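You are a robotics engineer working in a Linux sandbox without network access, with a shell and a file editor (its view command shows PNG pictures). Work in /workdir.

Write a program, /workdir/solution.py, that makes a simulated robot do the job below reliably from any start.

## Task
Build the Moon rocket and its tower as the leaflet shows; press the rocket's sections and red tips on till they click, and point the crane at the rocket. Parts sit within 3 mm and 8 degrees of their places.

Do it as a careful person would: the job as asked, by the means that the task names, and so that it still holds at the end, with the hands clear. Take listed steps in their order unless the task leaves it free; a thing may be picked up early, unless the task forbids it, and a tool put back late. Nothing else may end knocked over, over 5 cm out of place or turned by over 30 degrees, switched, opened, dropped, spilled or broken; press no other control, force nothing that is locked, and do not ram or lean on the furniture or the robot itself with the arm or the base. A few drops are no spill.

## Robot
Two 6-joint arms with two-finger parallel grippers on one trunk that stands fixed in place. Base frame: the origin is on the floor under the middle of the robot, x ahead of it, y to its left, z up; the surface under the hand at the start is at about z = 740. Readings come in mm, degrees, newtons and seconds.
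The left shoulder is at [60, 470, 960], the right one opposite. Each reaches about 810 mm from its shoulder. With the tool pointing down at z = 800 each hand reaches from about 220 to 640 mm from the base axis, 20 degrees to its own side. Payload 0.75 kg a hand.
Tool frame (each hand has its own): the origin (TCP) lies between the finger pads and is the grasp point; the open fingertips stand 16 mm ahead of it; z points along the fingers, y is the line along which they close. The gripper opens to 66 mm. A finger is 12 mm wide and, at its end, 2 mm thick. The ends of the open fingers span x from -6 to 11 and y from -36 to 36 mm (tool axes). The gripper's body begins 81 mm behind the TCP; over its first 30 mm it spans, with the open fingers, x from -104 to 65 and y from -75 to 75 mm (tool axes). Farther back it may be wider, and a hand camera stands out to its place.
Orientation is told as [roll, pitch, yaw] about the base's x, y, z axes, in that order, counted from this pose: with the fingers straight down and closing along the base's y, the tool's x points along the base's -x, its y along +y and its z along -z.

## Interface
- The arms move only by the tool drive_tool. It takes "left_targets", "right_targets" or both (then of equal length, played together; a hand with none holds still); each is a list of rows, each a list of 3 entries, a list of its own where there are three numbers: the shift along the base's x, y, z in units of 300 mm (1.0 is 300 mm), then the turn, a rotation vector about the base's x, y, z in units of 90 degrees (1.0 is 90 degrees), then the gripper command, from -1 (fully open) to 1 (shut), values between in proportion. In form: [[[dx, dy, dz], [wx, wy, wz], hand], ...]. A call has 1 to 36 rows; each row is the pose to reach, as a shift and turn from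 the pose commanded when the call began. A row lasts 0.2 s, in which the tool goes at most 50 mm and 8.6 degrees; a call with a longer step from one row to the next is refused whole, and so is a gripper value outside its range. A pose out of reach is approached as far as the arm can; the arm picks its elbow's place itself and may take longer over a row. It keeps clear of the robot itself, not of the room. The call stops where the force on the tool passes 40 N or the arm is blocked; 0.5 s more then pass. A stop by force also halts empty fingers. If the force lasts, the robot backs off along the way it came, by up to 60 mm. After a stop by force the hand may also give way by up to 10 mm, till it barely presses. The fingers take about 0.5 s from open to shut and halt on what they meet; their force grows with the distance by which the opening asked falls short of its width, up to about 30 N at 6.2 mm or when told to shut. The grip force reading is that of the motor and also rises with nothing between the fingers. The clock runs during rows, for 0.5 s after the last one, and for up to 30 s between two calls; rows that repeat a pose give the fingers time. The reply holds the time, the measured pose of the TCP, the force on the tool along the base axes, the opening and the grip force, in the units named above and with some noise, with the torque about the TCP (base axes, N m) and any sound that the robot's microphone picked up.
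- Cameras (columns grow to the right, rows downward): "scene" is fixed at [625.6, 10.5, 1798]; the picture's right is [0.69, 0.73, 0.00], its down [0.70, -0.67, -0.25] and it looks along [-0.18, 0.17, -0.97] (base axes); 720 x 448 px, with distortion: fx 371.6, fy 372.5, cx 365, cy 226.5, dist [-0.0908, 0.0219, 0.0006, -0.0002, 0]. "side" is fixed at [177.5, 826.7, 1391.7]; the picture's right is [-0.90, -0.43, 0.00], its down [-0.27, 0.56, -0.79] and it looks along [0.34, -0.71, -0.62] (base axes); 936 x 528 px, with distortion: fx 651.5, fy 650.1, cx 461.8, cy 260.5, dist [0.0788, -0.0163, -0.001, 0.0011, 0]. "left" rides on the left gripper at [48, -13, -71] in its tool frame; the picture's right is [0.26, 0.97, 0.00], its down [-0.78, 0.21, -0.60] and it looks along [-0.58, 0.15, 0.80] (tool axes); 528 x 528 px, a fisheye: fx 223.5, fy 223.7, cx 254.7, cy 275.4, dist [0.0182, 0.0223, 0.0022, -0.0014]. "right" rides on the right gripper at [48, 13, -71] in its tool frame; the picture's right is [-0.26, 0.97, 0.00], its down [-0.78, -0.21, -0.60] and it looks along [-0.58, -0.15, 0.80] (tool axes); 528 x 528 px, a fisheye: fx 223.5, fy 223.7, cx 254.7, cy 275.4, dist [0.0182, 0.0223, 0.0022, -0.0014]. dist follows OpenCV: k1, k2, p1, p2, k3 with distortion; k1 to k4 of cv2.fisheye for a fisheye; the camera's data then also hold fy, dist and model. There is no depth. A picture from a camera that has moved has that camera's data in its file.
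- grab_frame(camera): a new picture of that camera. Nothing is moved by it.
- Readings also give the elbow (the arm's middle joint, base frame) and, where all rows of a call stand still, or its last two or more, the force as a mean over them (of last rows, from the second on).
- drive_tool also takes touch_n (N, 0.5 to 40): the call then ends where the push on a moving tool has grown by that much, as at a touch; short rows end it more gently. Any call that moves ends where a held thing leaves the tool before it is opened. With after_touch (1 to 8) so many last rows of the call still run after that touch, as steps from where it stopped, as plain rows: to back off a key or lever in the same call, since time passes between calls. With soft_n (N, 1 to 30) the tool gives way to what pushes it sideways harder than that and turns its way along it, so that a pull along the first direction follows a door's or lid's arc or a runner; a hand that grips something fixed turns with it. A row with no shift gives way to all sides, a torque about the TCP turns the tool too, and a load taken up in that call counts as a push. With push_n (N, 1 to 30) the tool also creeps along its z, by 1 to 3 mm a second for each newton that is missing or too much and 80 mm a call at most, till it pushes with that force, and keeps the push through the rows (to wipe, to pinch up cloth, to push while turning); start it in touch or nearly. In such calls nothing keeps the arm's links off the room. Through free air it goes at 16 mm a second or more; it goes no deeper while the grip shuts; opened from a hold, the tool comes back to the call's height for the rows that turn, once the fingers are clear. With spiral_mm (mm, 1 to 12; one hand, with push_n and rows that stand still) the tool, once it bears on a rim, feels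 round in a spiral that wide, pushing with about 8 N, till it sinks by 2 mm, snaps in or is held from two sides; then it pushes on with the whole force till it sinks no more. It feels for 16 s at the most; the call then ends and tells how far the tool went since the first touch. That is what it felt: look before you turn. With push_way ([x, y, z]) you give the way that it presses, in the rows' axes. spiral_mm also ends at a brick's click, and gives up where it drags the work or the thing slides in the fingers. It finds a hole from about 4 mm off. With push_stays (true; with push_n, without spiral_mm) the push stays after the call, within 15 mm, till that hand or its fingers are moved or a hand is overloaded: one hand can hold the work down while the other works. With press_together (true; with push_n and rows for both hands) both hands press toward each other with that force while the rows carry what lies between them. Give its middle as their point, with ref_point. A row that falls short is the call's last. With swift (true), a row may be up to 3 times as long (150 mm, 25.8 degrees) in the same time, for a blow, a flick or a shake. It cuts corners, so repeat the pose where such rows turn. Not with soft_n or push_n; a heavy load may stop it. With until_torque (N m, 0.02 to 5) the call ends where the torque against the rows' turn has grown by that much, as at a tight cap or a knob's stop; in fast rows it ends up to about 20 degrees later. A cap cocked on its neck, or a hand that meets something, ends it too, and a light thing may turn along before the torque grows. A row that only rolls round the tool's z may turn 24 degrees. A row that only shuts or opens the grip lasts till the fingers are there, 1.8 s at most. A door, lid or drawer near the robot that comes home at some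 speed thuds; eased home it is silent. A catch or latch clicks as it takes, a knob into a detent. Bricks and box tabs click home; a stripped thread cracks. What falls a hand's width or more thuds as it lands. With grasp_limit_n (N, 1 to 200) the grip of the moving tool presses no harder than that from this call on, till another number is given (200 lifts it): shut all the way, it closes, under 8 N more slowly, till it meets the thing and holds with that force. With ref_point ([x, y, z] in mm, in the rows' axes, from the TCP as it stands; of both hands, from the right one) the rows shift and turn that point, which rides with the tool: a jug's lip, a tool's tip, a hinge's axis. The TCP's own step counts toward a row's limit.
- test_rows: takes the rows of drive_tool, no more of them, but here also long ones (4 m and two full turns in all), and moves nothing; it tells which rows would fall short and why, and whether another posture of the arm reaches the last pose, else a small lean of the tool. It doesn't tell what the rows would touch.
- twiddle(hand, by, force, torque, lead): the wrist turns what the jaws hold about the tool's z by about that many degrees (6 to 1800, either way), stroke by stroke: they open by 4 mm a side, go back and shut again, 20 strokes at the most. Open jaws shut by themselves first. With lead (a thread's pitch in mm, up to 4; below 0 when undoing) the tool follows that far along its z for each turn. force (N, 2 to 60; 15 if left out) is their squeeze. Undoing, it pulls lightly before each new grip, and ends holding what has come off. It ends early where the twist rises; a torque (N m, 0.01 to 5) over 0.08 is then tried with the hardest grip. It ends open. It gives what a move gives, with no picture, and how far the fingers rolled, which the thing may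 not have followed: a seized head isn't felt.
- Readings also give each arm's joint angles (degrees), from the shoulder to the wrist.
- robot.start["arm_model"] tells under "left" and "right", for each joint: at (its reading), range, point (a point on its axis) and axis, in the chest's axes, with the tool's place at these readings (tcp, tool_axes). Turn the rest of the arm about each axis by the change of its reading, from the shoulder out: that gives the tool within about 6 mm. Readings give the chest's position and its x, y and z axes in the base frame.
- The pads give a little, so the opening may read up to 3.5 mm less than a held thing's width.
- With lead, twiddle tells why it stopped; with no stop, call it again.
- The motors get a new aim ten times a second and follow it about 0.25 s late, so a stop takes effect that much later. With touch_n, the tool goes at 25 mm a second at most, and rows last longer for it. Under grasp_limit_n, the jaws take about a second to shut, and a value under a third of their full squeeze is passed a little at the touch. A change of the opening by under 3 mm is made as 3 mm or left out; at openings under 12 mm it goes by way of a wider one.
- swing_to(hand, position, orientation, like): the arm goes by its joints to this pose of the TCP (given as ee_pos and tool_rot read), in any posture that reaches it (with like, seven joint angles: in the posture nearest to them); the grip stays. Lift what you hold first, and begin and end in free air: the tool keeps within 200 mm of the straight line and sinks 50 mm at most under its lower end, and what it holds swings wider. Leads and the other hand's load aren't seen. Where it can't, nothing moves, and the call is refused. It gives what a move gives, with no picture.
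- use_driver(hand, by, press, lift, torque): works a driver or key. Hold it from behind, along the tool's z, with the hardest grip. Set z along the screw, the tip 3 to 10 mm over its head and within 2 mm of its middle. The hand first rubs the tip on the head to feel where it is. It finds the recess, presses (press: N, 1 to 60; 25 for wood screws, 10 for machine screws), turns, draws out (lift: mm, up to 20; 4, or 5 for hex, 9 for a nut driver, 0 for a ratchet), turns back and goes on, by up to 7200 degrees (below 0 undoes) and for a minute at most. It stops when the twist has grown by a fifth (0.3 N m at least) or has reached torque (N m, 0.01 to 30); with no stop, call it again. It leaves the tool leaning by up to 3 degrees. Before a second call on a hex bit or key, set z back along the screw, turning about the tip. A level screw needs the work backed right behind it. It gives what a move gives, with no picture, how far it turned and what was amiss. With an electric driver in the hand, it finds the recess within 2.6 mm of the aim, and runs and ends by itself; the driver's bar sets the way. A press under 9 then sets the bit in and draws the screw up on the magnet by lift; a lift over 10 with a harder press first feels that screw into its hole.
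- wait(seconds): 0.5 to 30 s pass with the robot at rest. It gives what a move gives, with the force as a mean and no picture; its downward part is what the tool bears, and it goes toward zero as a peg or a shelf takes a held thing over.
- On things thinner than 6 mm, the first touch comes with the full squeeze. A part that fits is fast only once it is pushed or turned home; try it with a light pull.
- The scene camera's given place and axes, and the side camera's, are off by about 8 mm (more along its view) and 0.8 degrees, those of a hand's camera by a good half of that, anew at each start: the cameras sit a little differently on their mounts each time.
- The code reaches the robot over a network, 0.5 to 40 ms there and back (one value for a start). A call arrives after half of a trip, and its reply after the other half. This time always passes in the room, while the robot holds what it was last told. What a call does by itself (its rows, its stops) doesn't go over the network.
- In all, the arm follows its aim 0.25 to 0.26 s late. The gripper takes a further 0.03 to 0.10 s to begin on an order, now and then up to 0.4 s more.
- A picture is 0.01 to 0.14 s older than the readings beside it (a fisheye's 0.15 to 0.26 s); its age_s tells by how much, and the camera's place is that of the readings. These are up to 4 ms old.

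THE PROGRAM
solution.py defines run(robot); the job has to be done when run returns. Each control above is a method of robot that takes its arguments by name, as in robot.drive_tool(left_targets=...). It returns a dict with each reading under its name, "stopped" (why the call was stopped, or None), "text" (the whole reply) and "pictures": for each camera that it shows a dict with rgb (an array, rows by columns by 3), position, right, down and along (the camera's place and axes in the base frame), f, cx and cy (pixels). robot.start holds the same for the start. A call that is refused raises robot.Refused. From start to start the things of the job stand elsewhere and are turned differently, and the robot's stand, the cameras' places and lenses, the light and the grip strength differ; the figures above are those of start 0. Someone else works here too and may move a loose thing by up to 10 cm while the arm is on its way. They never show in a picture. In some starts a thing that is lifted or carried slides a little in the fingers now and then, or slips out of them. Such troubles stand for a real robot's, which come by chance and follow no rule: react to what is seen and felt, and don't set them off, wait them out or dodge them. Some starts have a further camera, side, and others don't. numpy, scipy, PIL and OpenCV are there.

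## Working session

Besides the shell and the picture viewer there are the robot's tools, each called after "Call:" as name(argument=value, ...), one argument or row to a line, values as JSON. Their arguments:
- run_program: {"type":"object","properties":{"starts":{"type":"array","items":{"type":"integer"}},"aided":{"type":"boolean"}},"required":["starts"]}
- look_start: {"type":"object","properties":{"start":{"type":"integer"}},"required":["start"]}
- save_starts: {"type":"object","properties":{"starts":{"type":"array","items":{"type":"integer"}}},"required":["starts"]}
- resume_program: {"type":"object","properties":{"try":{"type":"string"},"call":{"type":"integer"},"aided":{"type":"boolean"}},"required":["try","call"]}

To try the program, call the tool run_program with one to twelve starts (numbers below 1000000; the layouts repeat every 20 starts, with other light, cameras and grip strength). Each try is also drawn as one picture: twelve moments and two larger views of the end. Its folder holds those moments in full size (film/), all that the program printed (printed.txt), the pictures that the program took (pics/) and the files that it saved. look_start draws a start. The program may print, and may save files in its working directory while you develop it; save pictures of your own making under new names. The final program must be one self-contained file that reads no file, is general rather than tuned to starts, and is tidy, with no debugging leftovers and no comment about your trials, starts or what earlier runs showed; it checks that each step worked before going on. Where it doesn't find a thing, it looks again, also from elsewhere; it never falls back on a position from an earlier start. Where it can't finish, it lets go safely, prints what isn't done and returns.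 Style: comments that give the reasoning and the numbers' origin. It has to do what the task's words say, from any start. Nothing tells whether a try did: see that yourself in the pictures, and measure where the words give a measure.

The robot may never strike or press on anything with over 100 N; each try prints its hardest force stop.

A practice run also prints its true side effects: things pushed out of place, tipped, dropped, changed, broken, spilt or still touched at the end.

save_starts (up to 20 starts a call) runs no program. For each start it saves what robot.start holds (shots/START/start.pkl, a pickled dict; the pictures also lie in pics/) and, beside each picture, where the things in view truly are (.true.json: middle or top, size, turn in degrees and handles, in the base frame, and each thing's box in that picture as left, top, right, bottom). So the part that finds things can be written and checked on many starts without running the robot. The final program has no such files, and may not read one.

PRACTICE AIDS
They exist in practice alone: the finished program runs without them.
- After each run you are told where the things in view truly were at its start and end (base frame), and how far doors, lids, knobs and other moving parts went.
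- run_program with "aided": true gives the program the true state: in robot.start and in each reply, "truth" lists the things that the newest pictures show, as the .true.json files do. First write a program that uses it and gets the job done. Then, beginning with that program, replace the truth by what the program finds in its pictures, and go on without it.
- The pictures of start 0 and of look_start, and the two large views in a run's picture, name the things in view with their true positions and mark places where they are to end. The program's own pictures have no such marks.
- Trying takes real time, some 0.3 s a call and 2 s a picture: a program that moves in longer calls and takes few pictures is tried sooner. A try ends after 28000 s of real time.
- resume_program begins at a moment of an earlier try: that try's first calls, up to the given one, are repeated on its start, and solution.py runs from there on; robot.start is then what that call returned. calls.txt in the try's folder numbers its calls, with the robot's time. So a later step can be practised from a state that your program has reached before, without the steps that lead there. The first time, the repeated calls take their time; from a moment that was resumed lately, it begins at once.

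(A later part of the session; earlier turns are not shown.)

```bash
cd /workdir; cat src/g_plan.py
```

```text
# ------------------------------------------------------------------ planning

GRIP_POINT = shift(2, 0, 6)  # the middle of the pads' ends, in the tool's frame
FINGER_GAP = 8.0  # between each open finger and the part: thrice the usual error of an approach
STRETCH = 0.983  # of the arm's length; the elbow is then bent by 21 degrees
ROUND = 15  # a round part is tried at headings this far apart


class Kind:
    """How the parts of one shape are handled.

    period is the turn that leaves the shape the same, width its size between the fingers,
    grips the points (x, z) for the middle of the pads, headings the ways that the hand may face; force is the grip (N).
    neck is the height of a shoulder that the fingertips can push on, and their opening there.
    corners are headings at which it is pinched by two opposite edges, which only friction keeps from turning."""

    def __init__(self, name, period, width, grips, headings=(0,), force=24, neck=None, corners=()):
        self.name, self.shape, self.period, self.width = name, SHAPES[name], period, width
        self.force, self.neck, self.corners = force, neck, corners
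        self.opening = min(OPEN, width * (np.sqrt(2) if corners else 1) + 2 * FINGER_GAP)
        self.skin = self.shape.skin(6)
        self.spins = np.array([turn("z", angle) for angle in range(0, 360, period)])
        tilts = [sign * tilt for tilt in (12, 24, 34, 43, 49, 54, 62, 75, 90, 105) for sign in (1, -1)] + [0]
        # The first grip is the surest, and an upright hand sees the pad best and presses straightest.
        options = [(0.2 * rank, grip, heading) for rank, grip in enumerate(grips) for heading in headings]
        options = list(itertools.product(options + [(4.0, grips[0], heading) for heading in corners], tilts))
        self.holds = np.array([upright(x, 0, z, heading) @ turn("y", -tilt) @ TOOL_DOWN @ inverse(GRIP_POINT)
                               for (_, (x, z), heading), tilt in options])
        self.costs = np.array([cost + 0.4 * (tilt / 45) ** 2 for (cost, _, _), tilt in options])


KINDS = {kind.name: kind for kind in (
    Kind("tail", 90, 60.2, [(0, 23)], range(0, 90, ROUND)),
    Kind("fin", 360, 3.8, [(4, 25), (10, 22), (16, 18)], (0, 180), force=200),
    Kind("first", ROUND, 50.2, [(0, 60), (0, 70)], neck=(80.4, 27)),
    Kind("booster", ROUND, 26, [(0, 80), (0, 91)]),
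    Kind("tip", ROUND, 26, [(0, 13)], force=19, neck=(21, 16)),  # a thin shell: the full squeeze of 30 N can shatter it
    Kind("ring", ROUND, 50.2, [(0, 14)], neck=(16.2, 27)),
    Kind("second", ROUND, 50.2, [(0, 34)], neck=(56.6, 21)),
    Kind("third", ROUND, 35, [(0, 21)], neck=(39.6, 17)),
    Kind("capsule", ROUND, 25, [(0, 15)], neck=(27.3, 10)),
    Kind("escape", ROUND, 14.8, [(0, 14)], neck=(11.2, 9.5)),
    Kind("tower", 90, 26.4, [(0, 80), (0, 92)]),
    Kind("crane", 360, 26, [(0, 19), (-7, 20), (-13, 21), (-19, 21)], (0, 180), corners=(45, 135, 225, 315)),
)}


class Outline:
    """An arm's hand and forearm as points, to measure how much room they have.

    Room is the distance from the nearest thing as a share of what is comfortable:
    5 mm for the fingers and what they carry, 15 mm for the rest, whose size is less well known."""

    LEAST = 0.4

    def __init__(self, arm):
        self.arm = arm
        y = -13 * arm.side
        self.body = Shape([box(*span, "hand") for span in (
            (-35, 25, -80, 80, -103, -72), (-30, 30, -20, 20, -135, -103),  # the fingers' rail, the motor
            (25, 63, y - 12, y + 12, -95, -75),  # the camera
            (-122, -77, -22, 22, -142, -92), (-77, -30, -22, 22, -142, -100),  # an unused camera, its bracket
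            (-45, 25, -40, 40, -220, -135))]).skin(9)  # the wrist
        blade, knuckle = FINGERS[1]
        self.finger = np.vstack([blade.skin(4), knuckle.skin(8)])
        self.forearm = Shape([box(0, arm.chain.fore, -30, 30, -30, 30, "hand")]).skin(20)

    def room(self, q, opening, bodies, load=np.zeros((0, 3)), between=None):
        """The room at the joint angles q. load are points that ride with the tool, between a body amid the fingers."""
        joints, axes, _ = self.arm.chain.frames(q + self.arm.error[:6])
        finger = self.finger + (0, opening / 2, 0)
        points = np.vstack([apply(self.arm.tool_at(q), np.vstack([finger, finger * (1, -1, 1), load, self.body])),
                            apply(pose(joints[2], np.c_[axes[3], axes[1], np.cross(axes[3], axes[1])]), self.forearm)])
        comfort = np.where(np.arange(len(points)) < 2 * len(finger) + len(load), 5.0, 15.0)
        room = ((points[:, 2] - TABLE_Z) / comfort).min()
        if between:
            room = min(room, between.distance(points[comfort > 5]).min() / 10)
        for body in bodies:
            local = apply(inverse(body.T), points)
            near = np.all((local > body.shape.low - 45) & (local < body.shape.high + 45), axis=1)
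            if near.any():
                room = min(room, (body.shape.distance(local[near]) / comfort[near]).min())
        return room


def strain(arm, tools):
    """How awkward tool poses are for an arm: 0 for an easy one, inf for one that it can't take."""
    q, stretch = arm.angles(tools), arm.chain.stretch(tools)
    # What lies just beyond a comfortable stretch is reached by leaning the hand; that lifts the upper arm too.
    q[..., 1] -= np.radians(300) * np.clip(stretch - STRETCH, 0, 0.012)
    spare = np.degrees(np.minimum(q - arm.chain.limits[:, 0], arm.chain.limits[:, 1] - q))
    roll, pitch, spin = np.moveaxis(np.degrees(q[..., 3:]), -1, 0)
    # A straight elbow or wrist is singular: small shifts of the tool then need large turns.
    cost = (np.maximum(stretch - 0.9, 0) / 0.065) ** 3 + (np.maximum(stretch - STRETCH, 0) / 0.005) ** 2 \
        + (np.maximum(32 - pitch, 0) / 12) ** 2 + 0.5 * (roll / 90) ** 2 + 0.3 * (spin / 150) ** 2
    possible = (stretch < 1.008) & (stretch > 0.4) & (pitch > 14) & np.all(spare > (5, 1.5, 2, 12, 5, 12), axis=-1)
    return np.where(possible, cost, np.inf)


def leaned(arm, tool, pivot):
    """The tool's pose, leaned about a point toward the shoulder if the arm would be too straight.

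    3.5 degrees is what the play of a peg or slot takes while it is only just entered."""
    wrist = arm.chain.wrist(tool)
    excess = norm(wrist) * (1 - STRETCH / arm.chain.stretch(tool))
    axis = np.cross(wrist, wrist + arm.chain.shoulder - pivot) * (1, 1, 0)
    angle = np.clip(excess * norm(wrist) / (norm(axis) + 1), 0, np.radians(3.5))
    return pose(pivot, rotation(unit(axis) * angle)) @ shift(*-pivot) @ tool


class Station:
    """A pose that a part may be put at or taken from, coming straight down by rise (mm)."""

    def __init__(self, T, rise, step=None):
        self.T, self.rise, self.step = T, rise, step


class Leg:
    """One carry: an arm takes a part in this hold and puts it at a station.

    At each end, spin is the turn of the part's shape that is meant, and rise the height at which the hand is free."""

    def __init__(self, planner, take, put):
        _, arm, hold, _ = take
        self.arm, self.hold, self.station = planner.outlines[arm].arm, planner.kind.holds[hold], planner.stations[put[0]]
        self.spin, self.end_spin = (planner.kind.spins[end[3]] for end in (take, put))
        self.rise, self.end_rise = (planner.rises[end[0], hold, end[3]] for end in (take, put))


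class Planner:
    """Finds the cheapest series of carries that brings a part to one of its goals.

    A part that no one hand can both take and fit is set down on the way and taken anew.
    Postures are priced all at once; the slow test for room is made only for those on the cheapest series."""

    LEG_COST = 4.0  # a further carry is about as risky as the most awkward posture

    def __init__(self, outlines, part, goals, rests, bodies, chance=0.0):
        """chance adds so much at random to the costs, lest a series that has failed be tried over and over."""
        self.outlines, self.kind = outlines, KINDS[part.name]
        self.bodies = [body for body in bodies if body is not part]
        self.stations = [Station(part.T, 0)] + goals + rests
        self.goals = np.arange(len(goals)) + 1
        kind, places = self.kind, np.array([station.T for station in self.stations])
        self.tools = places[:, None, None] @ kind.spins @ kind.holds[:, None]  # station, hold, spin
        # The hand has to get high enough for the fingertips to clear the part, or for the part to clear its peg.
        tops = np.array([apply(T, kind.skin)[:, 2].max() for T in places])
        self.rises = np.maximum(tops[:, None, None] + 22 - self.tools[..., 2, 3],
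                                np.array([station.rise for station in self.stations])[:, None, None])
        raised = self.tools.copy()
        raised[..., 2, 3] += self.rises
        self.costs = np.stack([np.maximum(strain(outline.arm, self.tools), strain(outline.arm, raised))
                               for outline in outlines], 1) + kind.costs[:, None] / 2  # station, arm, hold, spin
        self.costs += chance * np.random.default_rng().random(self.costs.shape[:3])[..., None]
        for k, outline in enumerate(outlines):
            corners = outline.body[ConvexHull(outline.body).vertices]
            self.costs[:, k][(self.tools[..., 2, :3] @ corners.T).min(-1) + self.tools[..., 2, 3] < TABLE_Z + 6] = np.inf
        self.tested = np.zeros(self.costs.shape, bool)
        self.least = self.costs.min(-1)

    def test(self, index):
        station, arm, hold, spin = index
        outline, tool = self.outlines[arm], self.tools[station, hold, spin]
        part, room = Body(self.kind.name, self.kind.shape, self.stations[station].T), 1.0
        # The test begins 3 mm up, since the fingertips are meant to come close to what a low part stands on.
        for height in np.linspace(3, self.rises[station, hold, spin], 3):
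            q = outline.arm.angles(leaned(outline.arm, shift(0, 0, height) @ tool, part.T[:3, 3] + (0, 0, height)))
            room = min(room, outline.room(q, self.kind.opening, self.bodies, between=part))
            if room < outline.LEAST:
                break
        self.costs[index] += 8 * (1 - room) ** 2 if room >= outline.LEAST else np.inf
        self.tested[index] = True
        self.least[index[:3]] = self.costs[index[:3]].min()

    def cheapest(self):
        """The cost and the takes and puts (station, arm, hold, spin) of the cheapest series of up to three carries."""
        least = self.least.reshape(len(self.stations), -1)
        reached, trail, best = np.r_[0, np.full(len(least) - 1, np.inf)], [], (np.inf, [])
        for _ in range(3):
            taken = reached[:, None] + least
            put = taken.min(0) + least + self.LEG_COST
            trail.insert(0, (taken.argmin(0), put.argmin(1)))
            reached = put.min(1)
            station = self.goals[reached[self.goals].argmin()]
            if reached[station] < best[0]:
                best = reached[station], []
                for came_from, carried_by in trail:
                    way = np.unravel_index(carried_by[station], self.least.shape[1:])
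                    ends = came_from[carried_by[station]], station
                    best[1][:0] = [(end, *way, self.costs[(end, *way)].argmin()) for end in ends]
                    station = ends[0]
            reached[self.goals] = np.inf
        return best

    def plan(self):
        """The cost of the cheapest series with room enough, and its first carry (None if there is no series)."""
        for _ in range(3000):
            cost, series = self.cheapest()
            untested = [index for index in series if not self.tested[index]]
            if not series:
                break
            if not untested:
                self.series = series
                return cost, Leg(self, *series[:2])
            for index in untested:
                self.test(index)
        return np.inf, None


def floor_under(landmarks, spots):
    """The height of the flat surface under spots (x, y), and how far each is from the nearest edge of one."""
    height, margin = np.full(len(spots), TABLE_Z), np.full(len(spots), np.inf)
    for body in landmarks:
        floor = body.shape.solids[0].corners.max(0)
        beyond = (abs((spots - body.T[:2, 3]) @ body.T[:2, :2]) - floor[:2]).max(1)
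        height[beyond < 0] += floor[2]
        margin = np.minimum(margin, abs(beyond))
    return height, margin


def lattice(low, high, spacing):
    return np.stack(np.meshgrid(*(np.arange(a, b, spacing) for a, b in zip(low, high))), -1).reshape(-1, 2)


def resting_places(landmarks, things, kind, lying=None):
    """Free, flat spots between and on the landmarks, where a part can be stood, or be laid as it lies at a pose."""
    attitudes = [turn("z", yaw) for yaw in range(0, kind.period, 30)]
    foot, wide = norm(kind.skin[kind.skin[:, 2] < 1, :2]).max(), kind.shape.radius_xy
    if lying is not None:
        centred = pose(axes=lying[:3, :3]) @ shift(*-kind.shape.middle)
        attitudes += [upright(0, 0, -apply(centred, kind.skin)[:, 2].min(), yaw) @ centred for yaw in range(0, 360, 45)]
        foot = wide = max(wide, kind.shape.radius)
    outline = ConvexHull(np.vstack([apply(body.T, body.shape.solids[0].corners)[:, :2] for body in landmarks]))
    grid = lattice(outline.min_bound, outline.max_bound, 12)
    grid = grid[(grid @ outline.equations[:, :2].T + outline.equations[:, 2]).max(1) < -foot]
    height, margin = floor_under(landmarks, grid)
    spots, flat = np.c_[grid, height], margin > foot + 10
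    for body in things:
        solids = [solid for solid in body.shape.solids if solid.corners[:, 2].max() > PAD_TOP + 1] \
            if body in landmarks else body.shape.solids
        for solid, height in itertools.product(solids, (3, 10)):
            flat &= solid.distance(apply(inverse(body.T), spots + (0, 0, height))) > wide + 14
    chosen = []
    for spot in spots[flat]:
        if all(norm(spot - other) > 30 for other in chosen):
            chosen.append(spot)
    return [Station(shift(*spot) @ attitude, 15) for spot in chosen for attitude in attitudes]


def route(outline, goal, bodies):
    """Joint angles that take the hand and its load up, across and down to a pose, or None.

    The way is as low as there is room for; where going over things won't do, it leads round them."""
    arm = outline.arm
    load = apply(arm.held.local, KINDS[arm.held.name].skin) if arm.held else np.zeros((0, 3))
    bodies = [body for body in bodies if not body.rides(arm)]

    def room(path):
        return min(outline.room(q, max(arm.width, arm.opening), bodies, load) for q in path)

    def raised(T, z):
        """T at another height, drawn in toward the shoulder where the arm would get too straight."""
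        high = shift(0, 0, z - T[2, 3]) @ T
        wrist, longest = arm.chain.wrist(high), max(0.97 * (arm.chain.upper + arm.chain.fore), norm(arm.chain.wrist(T)))
        inward = max(norm(wrist[:2]) - np.sqrt(max(longest ** 2 - wrist[2] ** 2, 1)), 0)
        return shift(*-inward * unit(wrist[:2])) @ high

    ends, options = (arm.T, goal), [(0.3, None)]
    way = unit(goal[:2, 3] - arm.T[:2, 3])
    for aside, extra in itertools.product((0, 130, -130, 240, -240), (0, 20, 45, 75, 110, 150, 200, 260, 320)):
        tops = [raised(T, max(arm.T[2, 3], goal[2, 3]) + extra) for T in ends]
        up, down = arm.line(arm.T, tops[0], 20), arm.line(tops[1], goal, 20)
        corners = [up[-1], arm.feasible(arm.angles(tops[1]))]
        if aside:
            middle = shift(-aside * way[1], aside * way[0]) @ arm.tool_at(np.mean(corners, 0))
            if strain(arm, middle) > 6:
                continue
            corners.insert(1, arm.angles(middle))
        # The arm trails its command, so it would cut the corners if their rows weren't repeated.
        across = [q for start, end in zip(corners, corners[1:]) for q in [start] + arm.sweep(start, end)]
        fine = across + [(a + b) / 2 for a, b in zip(across, across[1:])]
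        # Fast travel wants more than twice the room of slow work; the ways up and down begin where it is tight.
        options.append((min(room(fine) / 2.4, room(up[1:] + down[:-1] + across[:1]) / 0.8), up + across + across[-1:] + down))
        if options[-1][0] >= 1 or (aside and max(margin for margin, _ in options) > 0.6):
            break
    return max(options, key=lambda option: option[0])[1]
```

```bash
cd /workdir; cat src/k_build.py src/i_steps.py
```

```text
# ------------------------------------------------------------------ building

class Builder(Surveyor):
    TRIES = 8  # mishaps that one group of steps may have before the job is given up
    HARDEST = 36  # N; push fits take up to about 25, and the joints' friction some more

    def __init__(self, robot):
        super().__init__(robot)
        self.groups = leaflet_steps()
        self.origin = None  # where the held part was taken from
        self.shaken = False  # whether there is a sign that something built has come apart

    def heard(self, *words):
        return any(word in sound for word in words for sound in self.sounds)

    def lose(self, part, why):
        if part not in self.lost:
            self.lost.append(part)
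        return Mishap(f"the {part.name} {why}")

    # -------------------------------------------------------------- taking a part

    def sight(self, arm, part, doubt):
        """Makes sure that a loose part is still about where it was, and refines its pose."""
        picture, before = self.shoot(arm), part.local
        share, count = self.look(picture, {part: resting_spread(part, doubt)}, (8 + 3 * doubt, 4), 600).seen(part)
        if share < self.FOUND and (count > 25 or doubt > 2):
            part.local = before
            raise self.lose(part, "isn't where it was")
        return picture, share

    def faces_other_way(self, picture, part, share):
        """From afar a fin looks much the same both ways round; this turns it round if that fits a near picture better."""
        before = part.T
        part.T = before @ turn("z", 180)
        if Fit([picture], self.things, [part], {part: resting_spread(part, 3)}, None, (17, 4), 600).seen(part)[0] > share:
            return True
        part.T = before
        return False

    def holds(self, arm):
        """The pads give by up to 3.5 mm, and empty fingers shut to about nothing."""
        return abs(arm.width + 1.5 - KINDS[arm.held.name].width) < 5 and arm.width > 1.2

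    def inspect(self, arm, doubt, base=None):
        """Makes sure that the part is still in the fingers, and finds how it sits there and where its base is."""
        part, picture = arm.held, self.shoot(arm)
        if not self.holds(arm):
            raise Mishap(f"the {part.name} isn't in the fingers")
        before = part.local
        for size, reach, guesses in ((doubt, (9, 3), 300), (7, (30, 9, 3), 3000)):
            # The pads let it slide between them and swivel about their line, but little else.
            free = {part: spread_about(arm.T @ GRIP_POINT, part.T, size, 0.3, size, 0.4, 1.5 * size, 0.4)}
            # A built part stands a little off its place, by the play of all joints below it.
            fit = self.look(picture, {**free, **({base: spread(0.4, 0.4, 0.2)} if base else {})}, reach, guesses)
            if fit.seen(part)[0] > self.FOUND or fit.seen(part)[1] < 15:
                return fit
            part.local = before
        raise Mishap(f"the {part.name} has shifted in the fingers")

    def take(self, part, leg):
        arm, kind = leg.arm, KINDS[part.name]

        def above(height):
            return leaned(arm, shift(0, 0, height) @ part.T @ leg.hold, part.T[:3, 3] + (0, 0, height))

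        part.T = part.T @ leg.spin
        arm.opening = kind.opening
        self.travel(arm, above(leg.rise + 25))
        picture, share = self.sight(arm, part, 3)
        if part.name == "fin" and lean_of(part.T) < 30 and self.faces_other_way(picture, part, share):
            raise Mishap("the fin faces the other way")
        self.check_on_others(picture, part)
        if any(body in self.loose and norm(body.T[:2, 3] - part.T[:2, 3]) < 200 for body in self.lost):
            raise Mishap(f"something near the {part.name} has been moved")
        self.move(arm, above(leg.rise), 8, rest=2)
        self.sight(arm, part, 1)
        self.correct(arm, above(leg.rise), (kind.opening - kind.width) / 5, 4)
        try:
            self.move(arm, above(1), 5, rest=2, free=False, touch_n=14)
            # Friction may keep the hand up to 6 mm high; a fingertip that lands on the part keeps it 11 or more.
            if arm.T[2, 3] > above(9)[2, 3]:
                raise self.lose(part, "was in the fingers' way")
            self.sight(arm, part, 0.6)
        except Mishap:
            self.move(arm, shift(0, 0, leg.rise) @ arm.T, 5, free=False)
            raise
        self.correct(arm, above(0), 1.5)
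        self.grip(arm, 0, kind.force)
        if part.parent in self.trays:  # the light tray follows a part that the fingers pull aside, above all a fin
            self.loosen(part.parent, 3 if part.name == "fin" else 1.5)
        self.origin, arm.held = part.T, part
        part.attach(arm)
        # Shutting has centred the part between the fingers and squared it to them.
        miss = gap(inverse(leg.hold @ GRIP_POINT), inverse(GRIP_POINT) @ part.local)
        swivel = GRIP_POINT @ pose(axes=rotation((0, miss[4], 0))) @ inverse(leg.hold @ GRIP_POINT)
        grip = (leg.hold @ GRIP_POINT)[:3, 3]
        part.local = shift(*(apply(part.local, grip) - apply(swivel, grip)) * (1, 0, 1)) @ swivel
        if not self.holds(arm):
            self.release(arm, self.origin, None, leg.rise)
            raise self.lose(part, "wasn't gripped")
        self.move(arm, leaned(arm, shift(0, 0, 20) @ arm.T, part.T[:3, 3] + (0, 0, 20)), 5, rest=2)
        self.inspect(arm, 1.2)

    # -------------------------------------------------------------- putting it down

    def let_go(self, arm, T, parent):
        """Opens the fingers; the part is then taken to be at T."""
        part, arm.held = arm.held, None
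        self.grip(arm, KINDS[part.name].opening)
        part.attach(parent)
        part.T = T

    def release(self, arm, T, parent, rise):
        """Lets go of the part and lifts the fingers clear of it."""
        self.let_go(arm, T, parent)
        self.move(arm, leaned(arm, shift(0, 0, rise) @ arm.T, T[:3, 3] + (0, 0, rise)), 5, rest=2)

    def price(self, arm, place, rise):
        """How awkward it is to bring the held part down to a pose as it now sits in the fingers (inf: impossible)."""
        part, outline = arm.held, self.outlines[arm]
        tools = [shift(0, 0, height) @ place @ inverse(part.local) for height in (3, rise)]
        others = [body for body in self.things + self.obstacles if body is not part]
        room = min(outline.room(arm.angles(tool), KINDS[part.name].opening, others) for tool in tools)
        return strain(arm, np.array(tools)).max() + 8 * (1 - min(room, 1)) ** 2 if room > outline.LEAST / 2 else np.inf

    def set_down(self, arm, spot, rise):
        part = arm.held

        def above(height):
            return leaned(arm, shift(0, 0, height) @ spot @ inverse(part.local), spot[:3, 3] + (0, 0, height))

        self.travel(arm, above(25))
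        with contextlib.suppress(Mishap):  # it is lowered till it bears, however it sits
            self.inspect(arm, 2.5)
        self.move(arm, above(5), 6)
        self.correct(arm, above(5), 2, 1)
        self.move(arm, above(-2), 1.5, free=False)
        self.press(arm, above(0), 8, lambda: part.T[2, 3] < spot[2, 3] + 1)
        self.release(arm, pose((*part.T[:2, 3], spot[2, 3]), spot[:3, :3]), None, rise)
        self.settle_on_floor(part)
        self.sight(arm, part, 1.5)

    def put_away(self, arm):
        """Frees a hand after a mishap, by setting its part down where that is easiest."""
        part, kind = arm.held, KINDS[arm.held.name]
        if not self.holds(arm):
            floor = floor_under(self.landmarks, part.T[None, :2, 3])[0][0]
            self.release(arm, upright(*part.T[:2, 3], floor), None, 10)
            self.lose(part, "has slipped out")
            return
        others = [body for body in self.things + self.obstacles if body is not part]
        spots = [rest.T @ spin for rest in resting_places(self.landmarks, others, kind) for spin in kind.spins]
        spots += [self.origin] * (part.name != "fin")  # a fin might miss its narrow holder
        spots.sort(key=lambda spot: strain(arm, spot @ inverse(part.local)) + norm(spot[:3, 3] - part.T[:3, 3]) / 300)
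        rise = kind.shape.high[2] + 22 - inverse(part.local)[2, 3]
        spot = next((spot for spot in spots[:300] if self.price(arm, spot, rise) < 6), self.origin)
        self.set_down(arm, spot, max(rise, 35))

    def base_of(self, step):
        return step.base.part if step.base else self.pad

    def mount(self, leg):
        """Brings the held part onto its peg or into its slot, presses it home and lets go."""
        arm, part, step = leg.arm, leg.arm.held, leg.station.step
        base = self.base_of(step)

        def seat(aside=0.0):
            return base.T @ shift(aside) @ step.local @ leg.end_spin

        def above(height, aside=0.0):
            place = shift(0, 0, height) @ seat(aside)
            return leaned(arm, place @ inverse(part.local), place[:3, 3])

        def height():
            return part.T[2, 3] - seat()[2, 3]

        def entered():
            # That is deeper than the bevels of peg and socket allow for a miss. A catch holds a part up to 4 mm high.
            return height() < max(step.entry - 3.2, 4.1)

        def look(doubt):
            fit = self.inspect(arm, doubt, base if step.base else None)
            if self.pad in self.lost:
                raise Mishap("the pad has been moved")
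            if step.base and self.missed(fit, base):
                self.shaken = True
                raise Mishap(f"the {step.base.title} isn't in its place")

        self.sounds.clear()
        self.travel(arm, above(step.entry + 25, step.aside))
        look(2.5)
        if self.price(arm, seat(), step.entry + 8) == np.inf:
            raise Mishap(f"the {part.name} sits too far askew in the fingers")
        self.move(arm, above(step.entry + 4, step.aside), 6, rest=2)
        for radii in ((1.2,), (1.2, 2.2), (1.5, 2.5, 3.2), (0.8, 1.8, 2.8), (1.2, 2.2, 3.5)):
            look(0.8)
            self.correct(arm, above(step.entry + 3.5), 0.9, 3)
            self.move(arm, above(step.entry - 6), 1.5, free=False)
            self.press(arm, above(0), 8, entered)
            for radius in radii:
                if not entered():
                    self.stir(arm, above(step.entry - 1), radius, 6)
                    self.press(arm, above(0), 8, entered)
            if entered() and height() > 4.1:
                self.move(arm, above(0), 2.5, free=False)
                self.press(arm, above(0), 16, lambda: height() < 3.5)
            # The fits are loose: what is left of the way, the part slides by its own weight.
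            if entered() and height() < 5.5:
                break
            self.move(arm, above(step.entry + 6), 3, rest=2, free=False)
        else:
            raise Mishap(f"the {step.title} didn't find its seat")
        self.loosen(self.pad, 0.7)
        tool = above(0)
        self.let_go(arm, seat(), base)
        if step.clicks:
            self.press_home(arm, part, tool)
        self.move(arm, leaned(arm, shift(0, 0, leg.end_rise) @ tool, part.T[:3, 3] + (0, 0, leg.end_rise)), 5, rest=2)
        self.confirm(arm, part, step)

    def clicked(self):
        return self.heard("snap", "click")

    def press_home(self, arm, part, tool):
        """Presses a part on till it clicks: with the fingertips on its shoulder, since the pads slide at 15 N or so."""
        kind = KINDS[part.name]
        height, opening = kind.neck
        grasp = inverse(part.T) @ tool
        finger = apply(grasp, self.outlines[arm].finger + (0, opening / 2, 0))
        lowest = finger[norm(finger[:, :2]) < kind.width / 2 + 2, 2].min(initial=height)
        play = max(kind.shape.distance(np.array([(0, opening / 2, height + 3.5)]))[0], 0)

        def poised(clear):
            place = shift(0, 0, height + clear - lowest) @ part.T
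            return leaned(arm, place @ grasp, place[:3, 3])

        for _ in range(3):
            if self.clicked():
                break
            self.move(arm, poised(3.5), 5, rest=2)
            self.look(self.shoot(arm), {part: spread(0.5, 0.5, 0.5)})
            self.correct(arm, poised(3.5), 1.2, 3)
            self.grip(arm, opening, kind.force - 3)
            if play:
                self.move(arm, poised(-1.5), 1.5, free=False)
            # Pushing down from wherever the fingertips have landed bends the stack least, unless they hold its neck aside.
            aside = (inverse(arm.T) @ poised(0))[1, 3]
            line = arm.T @ shift(y=aside - np.clip(aside, -play, play))
            self.press(arm, line, self.HARDEST, lambda: self.clicked() or arm.T[2, 3] < poised(-7.5)[2, 3])
            self.grip(arm, kind.opening)

    def confirm(self, arm, part, step):
        """Looks whether a part that was let go is in its place; if not, it counts as loose again.

        From above, a picture tells a height only to some 5 mm; the finer test was the one by touch."""
        seat = part.local
        share, count = self.look(self.shoot(arm), {part: spread(1, 1, 3, 1, 1)}, (14, 3), 600).seen(part)
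        if count > 25 and share < self.MISSED:
            raise self.lose(part, "isn't in its place")
        if step.clicks and self.clicked():
            step.fast = True
        elif gap(seat, part.local)[2] > 7:
            raise Mishap(f"the {step.title} isn't home")
        part.local, step.part = step.local, part
        self.loose.remove(part)

    # -------------------------------------------------------------- the whole job

    def audit(self):
        """Looks the built parts over. One that is gone counts as loose again, and so does what stood on it."""
        middle = self.pad.T[:3, 3]
        pictures = self.scout(self.nearest_arm(middle), middle, ((330, -30, 25), (330, 30, 25)))
        self.shaken, gone = False, []
        self.sounds.clear()
        for step in itertools.chain(*self.groups):
            if step.part and self.pad not in self.lost:
                fit = Fit(pictures, self.things, [step.part], {step.part: spread(1, 1, 1)}, None, (5, 3))
                fit.undo()
                if self.missed(fit, step.part) or step.base in gone:
                    gone.append(step)
                    self.loose.append(step.part)
                    self.lost.append(step.part)
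                    step.part = None
        if self.lost and (gone or self.pad in self.lost):
            self.shaken = self.pad in self.lost
            raise Mishap(f"the {gone[0].title if gone else 'pad'} isn't in its place any more")

    def advance(self, steps, chance):
        """Makes one carry toward any of these steps."""
        kind, bodies = KINDS[steps[0].name], self.things + self.obstacles
        parts = [part for part in self.loose if part.name == kind.name]
        if not parts:
            self.search([kind.name], self.pad.T[:3, 3])
            return
        goals = [Station(self.base_of(step).T @ step.local, step.entry + 8, step) for step in steps]
        # A part that blocks a place must go first. One that lies has the fewest ways to a place, so it gets first choice.
        parts = [part for part in parts if any(norm((part.T - goal.T)[:3, 3]) < 25 for goal in goals)] \
            or [part for part in parts if lean_of(part.T) > 30] or parts
        plans = []
        for part in parts:
            rests = resting_places(self.landmarks, [body for body in bodies if body is not part], kind)
            plans.append((*Planner(list(self.outlines.values()), part, goals, rests, bodies, chance).plan(), part))
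        _, leg, part = min(plans, key=lambda plan: plan[0])
        if leg is None:
            raise self.lose(part, "can't be brought to its place by either hand")
        self.work_with(leg.arm)
        self.take(part, leg)
        if leg.station.step:
            self.mount(leg)
        else:
            self.set_down(leg.arm, leg.station.T @ leg.end_spin, leg.end_rise)

    def free_hands(self):
        for arm in self.arms:
            if arm.held:
                self.put_away(arm)

    def due(self):
        """The steps that may come next."""
        return next(filter(None, ([step for step in group if step.part is None] for group in self.groups)), [])

    def build(self):
        mishaps = collections.Counter()
        while True:
            task = self.due()[0].title if self.due() else "last look"
            try:
                self.free_hands()
                self.recover()
                if self.shaken or self.heard("thud") or not self.due():
                    self.audit()
                if not self.due():
                    return
                self.advance(self.due(), 0.4 * max(mishaps[task] - 1, 0))
            except (Mishap, self.robot.Refused) as mishap:
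                mishaps[task] += 1
                if mishaps[task] == self.TRIES:
                    raise
                print(f"Trying again: {mishap}.")

    def withdraw(self):
        """Sets down what is held and takes both hands clear, as far as that can be done."""
        for action in [self.free_hands] + [functools.partial(self.park, arm) for arm in self.arms]:
            with contextlib.suppress(Mishap, self.robot.Refused):
                action()


def run(robot):
    builder = Builder(robot)
    try:
        builder.survey()
        builder.build()
    except (Mishap, robot.Refused) as mishap:
        print(f"Giving up: {mishap}.")
    builder.withdraw()
    undone = [step.title + (" (no click was heard)" if step.part else "")
              for step in itertools.chain(*builder.groups) if step.part is None or step.clicks and not step.fast]
    print("Not done: " + ", ".join(undone) if undone else "The rocket and its tower are built.")
# ------------------------------------------------------------------ the leaflet

class Step:
    """One part's place: its pose on the part of an earlier step (base; None is the pad).

    entry is the height above that place at which the part first meets its peg or slot,
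    and aside how far along the base's x it must keep from that place on its way down."""

    def __init__(self, title, name, base, local, entry, clicks=False, aside=0.0):
        self.title, self.name, self.base, self.local = title, name, base, local
        self.entry, self.clicks, self.aside = entry, clicks, aside
        self.part, self.fast = None, False  # what is in this place, and whether it has clicked


def leaflet_steps():
    """The leaflet's steps in its order; the steps within one inner list may come in any order."""
    tail = Step("tail section", "tail", None, upright(ROCKET_X, 0, PAD_TOP, 45), 9.9)
    fins = [Step("fin", "fin", tail, turn("z", yaw) @ shift(FIN_RADIUS), 34.2) for yaw in (0, 90, 180, 270)]
    first = Step("first stage", "first", tail, shift(z=34.2), 8.9, True)
    # A booster stands only 1.4 mm from the tail, and would land on its rim if it came straight down.
    boosters = [Step("booster", "booster", None, shift(ROCKET_X + side * BOOSTER_OFFSET, 0, PAD_TOP), 11.9, aside=side * 7)
                for side in (-1, 1)]
    tips = [Step("red tip", "tip", booster, shift(z=99.1), 7.8, True) for booster in boosters]
    ring = Step("black ring", "ring", first, shift(z=80.4), 8.9, True)
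    second = Step("second stage", "second", ring, shift(z=16.2), 9.0, True)
    third = Step("third stage", "third", second, shift(z=56.6), 8.8, True)
    capsule = Step("capsule", "capsule", third, shift(z=39.6), 7.8, True)
    escape = Step("escape tower", "escape", capsule, shift(z=27.3), 6.6, True)
    lower = Step("lower tower section", "tower", None, shift(TOWER_X, 0, PAD_TOP), 11.9)
    upper = Step("upper tower section", "tower", lower, shift(z=100.2), 11.8)
    crane = Step("crane", "crane", upper, shift(z=100.2), 11.8)  # its jib is along the pad's x, toward the rocket
    return [[tail], fins, [first], boosters, tips, [ring], [second], [third], [capsule], [escape], [lower], [upper], [crane]]
```

```bash
cd /workdir; cat src/j_survey.py src/f_rig.py
```

```text
# ------------------------------------------------------------------ getting about, and keeping track

class Mishap(Exception):
    """A step didn't work out; it may be tried again."""


class Surveyor(Rig):
    """Knows where everything is: the landmarks, the loose parts and what must not be touched.

    Whatever a picture fails to show at its place goes into lost, to be searched for."""

    # Large parts are looked for first, so that their pixels aren't taken for small ones.
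    KIT = "first second tail tower tower booster booster ring third crane tip tip fin fin fin fin capsule escape".split()
    # The share of its edges that a thing must show. True things show 60 % or more, wrong places under 40 %.
    FOUND, MISSED = 0.5, 0.35
    # Heights, headings and tilts of the hand for seeing a spot from several sides.
    VIEWS = (210, 0, 10), (185, -40, 10), (185, 40, 10), (165, 0, -10)

    def __init__(self, robot):
        super().__init__(robot)
        self.outlines = {arm: Outline(arm) for arm in self.arms}
        self.obstacles = [Body("stand", stand_shape(), np.eye(4))]
        self.pad, self.trays, self.loose, self.lost, self.parked = None, [], [], [], set()
        self.finders = {name: Finder(name, kind.shape, range(0, kind.period, ROUND), kind.period) for name, kind in KINDS.items()}
        for name, shape, headings in (("leaflet", leaflet_shape(), range(-45, 46, ROUND)),  # it faces its reader
                                      ("green tray", tray_shape("green"), range(0, 180, ROUND)),
                                      ("blue tray", tray_shape("blue"), range(0, 180, ROUND)),
                                      ("pad", pad_shape(), range(0, 360, ROUND))):
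            self.finders[name] = Finder(name, shape, headings)

    # -------------------------------------------------------------- moving

    def travel(self, arm, goal):
        path = route(self.outlines[arm], goal, self.things + self.obstacles)
        if path is None:
            raise Mishap("there is no room on the way")
        self.parked.discard(arm)
        self.follow(arm, path, rest=2)
        if self.cut_short:
            raise Mishap("the arm was stopped on its way")
        # No friction is as large as 2.5 degrees, so the robot must then have changed its command by itself.
        if not arm.sure or abs(arm.q - path[-1]).max() > np.radians(2.5):
            self.take_command(arm)
            self.move(arm, goal, 8, rest=2)

    def park(self, arm):
        """Takes a hand to the side of the table, out of the other's way and the scene camera's."""
        if arm not in self.parked:
            self.travel(arm, shift(280, arm.side * 520, 1040) @ TOOL_DOWN)
            self.parked.add(arm)

    def work_with(self, arm):
        for other in self.arms:
            if other is not arm:
                self.park(other)

    def correct(self, arm, goal, tolerance, tries=2):
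        """Friction leaves a move off by about a millimetre each way, by chance, so another may do better."""
        for _ in range(tries):
            miss = goal[:3, 3] - arm.T[:3, 3]
            if norm(miss[:2]) < tolerance and abs(miss[2]) < 1.8:
                break
            self.move(arm, goal, 4)

    def view(self, arm, point, height, heading, tilt):
        """Brings a hand's camera to where it has a point of the table in view, ahead of the fingers, if it can."""
        way = point[:2] - arm.chain.shoulder[:2]
        for higher, back, ahead in sorted(itertools.product((0, 50, 110, 180), (0, 50, 100), (0, 20)), key=sum):
            x, y = arm.chain.shoulder[:2] + unit(way) * np.clip(norm(way) - 70 - back, 250, 510 + 3 * ahead - back)
            goal = upright(x, y, TABLE_Z + height + higher, bearing(way) + heading) @ turn("y", -tilt - ahead) @ TOOL_DOWN
            load = apply(arm.held.local, KINDS[arm.held.name].skin) if arm.held else np.zeros((0, 3))
            others = [body for body in self.things + self.obstacles if body is not arm.held]
            if strain(arm, goal) < 3 and self.outlines[arm].room(arm.angles(goal), OPEN, others, load) > 2.4:
                self.work_with(arm)
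                arm.opening = arm.opening if arm.held else OPEN
                self.travel(arm, goal)
                return True
        return False

    def nearest_arm(self, point):
        return min(self.arms, key=lambda arm: (arm.held is None, norm(point[:2] - arm.chain.shoulder[:2])))

    # -------------------------------------------------------------- looking

    def missed(self, fit, body):
        """Whether a picture that shows enough of a body's place doesn't show the body.

        Glare can wipe out a flat thing's edges, so what is built on it may vouch for it."""
        share, count = fit.seen(body)
        built = [thing for thing in self.things if thing.rides(body) and thing not in self.loose]
        return count > 40 and max(share, fit.seen(*built)[0]) < self.MISSED

    def look(self, picture, free=None, reach=(9, 3), guesses=300, without=()):
        """Fits the arm, the landmarks and the free things to a picture of a hand.

        A tray that doesn't fit is just left out, since each part on it is looked for by itself."""
        free, covariance = free or {}, self.covariance.copy()
        fixed = [body for body in self.things
                 if body not in [*self.loose, *free, *without] and not any(map(body.rides, self.lost))]
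        fit = self.fit(picture, fixed + list(free), free, reach, guesses)
        if self.missed(fit, self.pad):  # if it was only nudged, a wider search catches it again
            fit.undo()
            self.loosen(self.pad, 8)
            fit = self.fit(picture, fixed + list(free), free, (max(reach[0], 30), 9, 3), max(guesses, 2000))
        moved = [body for body in self.landmarks if self.missed(fit, body)]
        if not moved:
            self.accept(fit)
            return fit
        fit.undo()
        self.covariance = covariance
        if self.pad in moved:
            self.lost.append(self.pad)
        return self.look(picture, free, reach, guesses, [*without, *moved])

    def check_on_others(self, picture, but):
        """Refines the loose parts that a picture shows from near by, and notes those that have gone."""
        for part in self.loose:
            if part not in [but, *self.lost] and norm(part.T[:3, 3] - picture.T[:3, 3]) < 260:
                fit = Fit([picture], self.things, [part], {part: resting_spread(part, 1.5)}, None, (8, 3), 100)
                if self.missed(fit, part):
                    self.lost.append(part)
                if fit.seen(part)[0] < 0.7 or fit.seen(part)[1] < 40:
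                    fit.undo()

    def scout(self, arm, point, views=VIEWS, reach=(12, 4), guesses=500, without=()):
        """Pictures of a spot from several sides."""
        pictures = []
        for view in views:
            if self.view(arm, point, *view):
                pictures.append(self.shoot(arm))
                self.look(pictures[-1], None, reach, guesses, without)
                pictures[-1].freeze()
        return pictures

    # -------------------------------------------------------------- finding

    def spots(self, spacing, middle=None, radius=np.inf):
        """Where a thing may rest (x, y, floor): anywhere within reach, or near some point."""
        grid = lattice(*WORK_AREA, spacing)
        grid = grid if middle is None else grid[norm(grid - middle[:2]) < radius]
        return np.c_[grid, floor_under(self.landmarks, grid)[0]]

    def settle_on_floor(self, part):
        """Makes a loose part ride on the tray or pad that it rests on."""
        middle = apply(part.T, part.shape.middle)[None, :2]
        part.attach(next((body for body in self.landmarks if floor_under([body], middle)[0] > TABLE_Z), None))

    def find_landmarks(self):
        """Finds the leaflet, the trays and the pad: in the scene camera's picture, or else from a raised hand."""
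        found = {}
        spots = np.insert(lattice((200, -650), (900, 650), 14), 2, TABLE_Z, axis=1)
        for arm, y in [(None, 0)] * 2 + [(arm, arm.side * y) for y in (250, 0, 100) for arm in self.arms]:
            if arm and not self.view(arm, np.array([450, y]), 300, 0, 10):
                continue
            picture = self.shoot(arm) if arm else Picture(self.robot.grab_frame(camera="scene")["pictures"]["scene"])
            picture.freeze()
            view = Evidence(picture, [], self.obstacles + list(found.values()))
            for name in ("leaflet", "green tray", "blue tray", "pad"):
                if name not in found:
                    body, share = self.finders[name].find([view], spots[spots[:, 0] > 480] if name == "leaflet" else spots,
                                                          self.obstacles + list(found.values()))
                    if share > (0.4 if name == "leaflet" else 0.6):  # the leaflet's print hides many of its edges
                        found[name] = body
                        view.explain([body])
            if len(found) == 4:
                self.obstacles.append(found["leaflet"])
                self.pad, self.trays = found["pad"], [found["green tray"], found["blue tray"]]
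                self.add_landmarks([*self.trays, self.pad])
                return
        raise Mishap("the leaflet, the trays and the pad weren't all found")

    def align(self, pictures):
        """Makes the trays and some pictures agree, since parts are told by how they differ from their ground."""
        play = spread(1.5, 1.5, 1.5, 0.3, 0.3, 0.3)
        for tray in self.trays:
            near = [picture for picture in pictures if norm(picture.T[:2, 3] - tray.T[:2, 3]) < 230]
            fit = Fit(near, self.things, [tray], {tray: spread(10, 10, yaw=3), **dict.fromkeys(near, play)}, None, (30, 9, 3), 2000)
            if self.missed(fit, tray):
                fit.undo()
                self.relocate(tray, near)
            self.loosen(tray, 2)
        for picture in pictures:
            Fit([picture], self.things, self.landmarks, {picture: play}, None, (8, 3), 100)

    def find_parts(self, names, pictures, spots):
        """Looks for loose parts at spots in pictures of the hands, and returns the names of those that weren't found."""
        others = self.obstacles + [body for body in self.things if body not in self.landmarks]
        views, missing = [Evidence(picture, self.landmarks, others) for picture in pictures], []
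        for name in names:
            part, share = self.finders[name].find(views, spots, self.things) if views else (None, 0)
            if share < self.FOUND:
                missing.append(name)
                continue
            self.settle_on_floor(part)
            self.things.append(part)
            self.loose.append(part)
            for view in views:
                view.explain([part])
                # Each part that is found also pins the pictures down better for the smaller ones to come.
                Fit([view.picture], self.things, self.things, {view.picture: spread(0.7, 0.7, 0.7, 0.15, 0.15, 0.15)}, None, (3,))
        return missing

    def search_round(self, names, point, views, radius):
        pictures = self.scout(self.nearest_arm(point), point, views)
        self.align(pictures)
        return self.find_parts(names, pictures, self.spots(4, point, radius))

    def search(self, names, near):
        """Looks for parts round a point, then round the landmarks, then all over the table."""
        names = self.search_round(names, near, self.VIEWS, 170)
        wider = [body.T[:2, 3] for body in self.landmarks] + list(lattice((320, -480), (700, 500), 240))
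        for point in sorted(wider, key=lambda point: norm(point - near[:2])):
            if names:
                names = self.search_round(names, point, self.VIEWS[:3], 200)
        if names:
            raise Mishap(f"the {names[0]} is nowhere to be seen")

    def survey(self):
        """Finds everything, and calibrates both arms by what their cameras see of the landmarks."""
        for arm in self.arms:
            self.take_command(arm)
        for arm in self.arms:
            self.park(arm)
        self.find_landmarks()
        pictures, middle = [], self.pad.T[:3, 3]
        for arm in self.arms[::-1]:
            # Until the arm is calibrated, its readings and the landmarks may together be 45 px off.
            # So wide a search could take a far tray's plain edges for others, so trays count only from near by.
            self.scout(arm, middle, [(240, 0, 10)], (48, 14, 4), 4000, self.trays)
            pictures += self.scout(arm, middle, [(210, 35, 25), (210, -35, 20)], (24, 9, 3), 2000, self.trays)
            for tray, other in itertools.permutations(self.trays):
                if self.nearest_arm(tray.T[:3, 3]) is arm:
                    pictures += self.scout(arm, tray.T[:3, 3], self.VIEWS, (24, 9, 3), 2000, [other])
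        self.recover()
        self.align(pictures)
        spots = self.spots(4)
        missing = self.find_parts(self.KIT, pictures, spots[spots[:, 2] == TABLE_Z + TRAY_FLOOR])
        if missing:
            self.search(missing, self.trays[0].T[:3, 3])

    def relocate(self, landmark, pictures):
        """Finds a tray or the pad that was moved, if it can; what stands on it goes along."""
        grounds = [body for body in self.landmarks if body is not landmark]
        others = [body for body in self.things + self.obstacles if not body.rides(landmark)]
        views = [Evidence(picture, grounds, others, [landmark]) for picture in pictures]
        spots = self.spots(8, landmark.T[:3, 3], 140) * (1, 1, 0) + (0, 0, TABLE_Z)
        body, share = self.finders[landmark.name].find(views, spots, others) if views else (None, 0)
        if share > self.FOUND:
            # A tray looks the same either way round, and a shove doesn't turn it so far.
            landmark.T = upright(*body.T[:3, 3], yaw_of(landmark.T) + wrap(yaw_of(body.T) - yaw_of(landmark.T), 180))
            self.loosen(landmark, 3)
        return share > self.FOUND

    def recover(self):
        """Searches for whatever is lost. A part can be searched for only with empty hands."""
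        if self.pad in self.lost:
            self.lost.remove(self.pad)  # it may show again from elsewhere
            middle = self.pad.T[:3, 3]
            pictures = self.scout(self.nearest_arm(middle), middle, ((260, 0, 10), (230, -40, 10), (230, 40, 10)))
            if self.pad in self.lost:
                if not self.relocate(self.pad, pictures):
                    raise Mishap("the pad isn't to be found")
                self.lost.remove(self.pad)
        parts = sorted(self.lost, key=lambda part: self.KIT.index(part.name))
        if parts and not any(arm.held for arm in self.arms):
            for part in parts:
                for listed in (self.lost, self.loose, self.things):
                    listed.remove(part)
            self.search([part.name for part in parts], parts[0].T[:3, 3])
# ------------------------------------------------------------------ the robot and what it knows

class Rig:
    """Both arms and the things on the table, kept in step with the pictures.

    One covariance covers the errors of both arms and the places of the landmarks (pad and trays),
    so that every picture of a landmark also calibrates the arm that took it."""

    TRIM = 3.5  # mm; the arm is as stiff as 4 N/mm along its length, and its friction holds back up to about 10 N

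    def __init__(self, robot):
        self.robot, self.reply, self.cut_short = robot, robot.start, False
        self.arms = [Arm(hand, robot.start) for hand in ("left", "right")]
        self.things, self.landmarks, self.sounds = [], [], []
        self.covariance = np.diag(np.tile(Arm.DOUBT, 2) ** 2)
        size = len(Arm.DOUBT)
        self.states = {arm: np.arange(size) + k * size for k, arm in enumerate(self.arms)}

    def take_command(self, arm):
        """Rows count from the commanded pose, which no reading tells; a swing to a pose just above makes it known."""
        place, angles = np.add(self.reply[arm.hand + "_ee_pos"], (0, 0, 15)), list(self.reply[arm.hand + "_tool_rot"])
        with contextlib.suppress(self.robot.Refused):  # the guess at the command is good to some mm, so it will do
            self.reply = self.robot.swing_to(hand=arm.hand, position=list(place), orientation=angles,
                                             like=list(self.reply[arm.hand + "_joint angles"]))
            arm.read(self.reply)
            arm.take_over(tool_pose(place, angles), sure=True)

    def add_landmarks(self, bodies):
        """Takes on landmarks from a fixed camera, which may have seen them all up to 25 mm off the same way."""
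        first = len(self.covariance)
        self.covariance = np.pad(self.covariance, (0, 3 * len(bodies)))
        self.covariance[first:, first:] = np.kron(np.ones((len(bodies), len(bodies))), np.diag([12.0, 12.0, 0.0]) ** 2)
        for k, body in enumerate(bodies):
            self.states[body] = first + 3 * k + np.arange(3)
            self.loosen(body, 5)
        self.landmarks += bodies
        self.things += bodies

    def loosen(self, landmark, doubt):
        """Allows for a landmark having shifted by doubt (mm), and turned by as much at 150 mm from its middle."""
        self.covariance[self.states[landmark], self.states[landmark]] += np.square([doubt, doubt, doubt / 150])

    def forget(self, arm, way):
        """The remainder of an arm's error is another one after a way (mm) of 150 or so.

        The other errors are let to wander a little too, or many pictures from one place would make them too sure."""
        states, kept = self.states[arm][Arm.REMAINDER], np.exp(-(way / 150) ** 2)
        arm.error[Arm.REMAINDER] *= kept
        arm.bias *= 0.5 + kept / 2
        self.covariance[states] *= kept
        self.covariance[:, states] *= kept
        self.covariance[states, states] += (1.02 - kept ** 2) * Arm.DOUBT[Arm.REMAINDER] ** 2
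        self.covariance[self.states[arm], self.states[arm]] += (0.004 * Arm.DOUBT) ** 2

    def shoot(self, arm):
        picture = Picture(self.robot.grab_frame(camera=arm.hand)["pictures"][arm.hand])
        arm.locate(picture.read @ inverse(arm.given_mount))
        return arm.mounted(picture)

    def fit(self, picture, wanted, free=None, reach=(6, 3), guesses=0):
        """Fits the arms, the landmarks and the free things to a picture; accept() or undo() must follow."""
        root = np.linalg.cholesky(self.covariance)
        linked = {arm: arm.sensitivity() @ root[self.states[arm]] for arm in self.arms}
        linked.update({body: np.eye(6)[:, [0, 1, 5]] @ root[self.states[body]] for body in self.landmarks})
        return Fit([picture], self.things, wanted, free or {}, linked, reach, guesses)

    def accept(self, fit):
        root, size = np.linalg.cholesky(self.covariance), len(self.covariance)
        self.covariance = root @ np.linalg.inv(fit.information)[:size, :size] @ root.T
        for arm in self.arms:
            arm.error += root[self.states[arm]] @ fit.x[:size]
            arm.locate()

    def drive(self, arm, poses, rest=0, **options):
        """Commands poses, in as many calls as it takes; a stop ends them."""
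        poses, start = poses + poses[-1:] * rest, arm.T
        for first in range(0, len(poses), 36):
            batch = poses[first:first + 36]
            self.reply = self.robot.drive_tool(**{arm.hand + "_targets": [arm.row(T) for T in batch]}, **options)
            arm.command = batch[-1]
            self.sounds += [line for line in self.reply["text"].splitlines() if line.startswith("heard")]
            self.cut_short = bool(self.reply["stopped"]) or "out of reach" in self.reply["text"]
            if self.cut_short:
                break
        for each in self.arms:
            each.read(self.reply)
        if self.cut_short:  # the robot then holds the hand where it is, by a command that can only be guessed
            arm.take_over(arm.chain.frames(arm.q + arm.lead(arm.q, 0))[2], sure=False)
        step = gap(start, arm.T)
        self.forget(arm, norm(step[:3]) + 200 * norm(step[3:]))
        arm.locate()

    def follow(self, arm, path, rest=1, free=True, **options):
        """Runs through joint angles. A way that ends in free air tells how far the command must lead the joints."""
        self.drive(arm, arm.commands(path), rest, **options)
        if free and not self.cut_short:
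            # Most of what one move misses by is chance, so only a part of it is learned.
            arm.bias += 0.45 * (arm.chain.angles(arm.command) - arm.q - arm.lead(arm.q, arm.slack) - arm.bias)

    def move(self, arm, goal, stride=20, rest=1, free=True, **options):
        self.follow(arm, arm.line(arm.T, goal, stride), rest, free, **options)

    def grip(self, arm, opening, force=200):
        arm.opening = opening
        self.drive(arm, [arm.command], 2, grasp_limit_n=force)

    def bear(self, arm, line, force):
        """Commands the hand onto the upright through a pose, at its present height, pushing down with a force (N)."""
        q = arm.angles(shift(0, 0, arm.T[2, 3] - line[2, 3]) @ line)
        steps = np.linspace(arm.chain.angles(arm.command), q + arm.lead(q, 0) + force * arm.yielding(), 4)[1:]
        self.drive(arm, [arm.chain.frames(step)[2] for step in steps], 1)

    def press(self, arm, line, most, done):
        """Pushes down along the upright through a pose, harder and harder up to most (N) or until done(), and lets up.

        As the push changes, the joints' friction lets the hand stray by some mm, and the stack leans with it.
        A click then jerks the stack and unlatches a joint below, so each stray is made up for before the next step."""
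        trim, force = np.zeros(2), 0

        def push():
            self.bear(arm, shift(*trim) @ line, force)
            stray = (arm.T - line)[:2, 3]
            trim[:] = np.clip(trim - 0.8 * stray, -self.TRIM, self.TRIM)
            return norm(stray)

        # The robot would stop at a reading of 40 N.
        while force < most and not done() and norm(arm.force) < 34:
            force += 4
            for _ in range(3):
                if push() < 0.7 or done():
                    break
        while force > 0:
            trim *= max(force - 8, 0) / force
            force = max(force - 8, 0)
            push()

    def stir(self, arm, centre, radius, force):
        """Takes the tool out from a pose, round it and back while it bears down, for a part to drop into its hole."""
        angles = np.radians(np.arange(0, 481, 24))
        radii = radius * np.minimum(np.minimum(angles, angles[::-1]) / np.radians(72), 1)
        path = arm.angles(np.array([shift(r * np.cos(a), r * np.sin(a)) @ centre for a, r in zip(angles, radii)]))
        self.drive(arm, arm.commands(path, force), 1)
```

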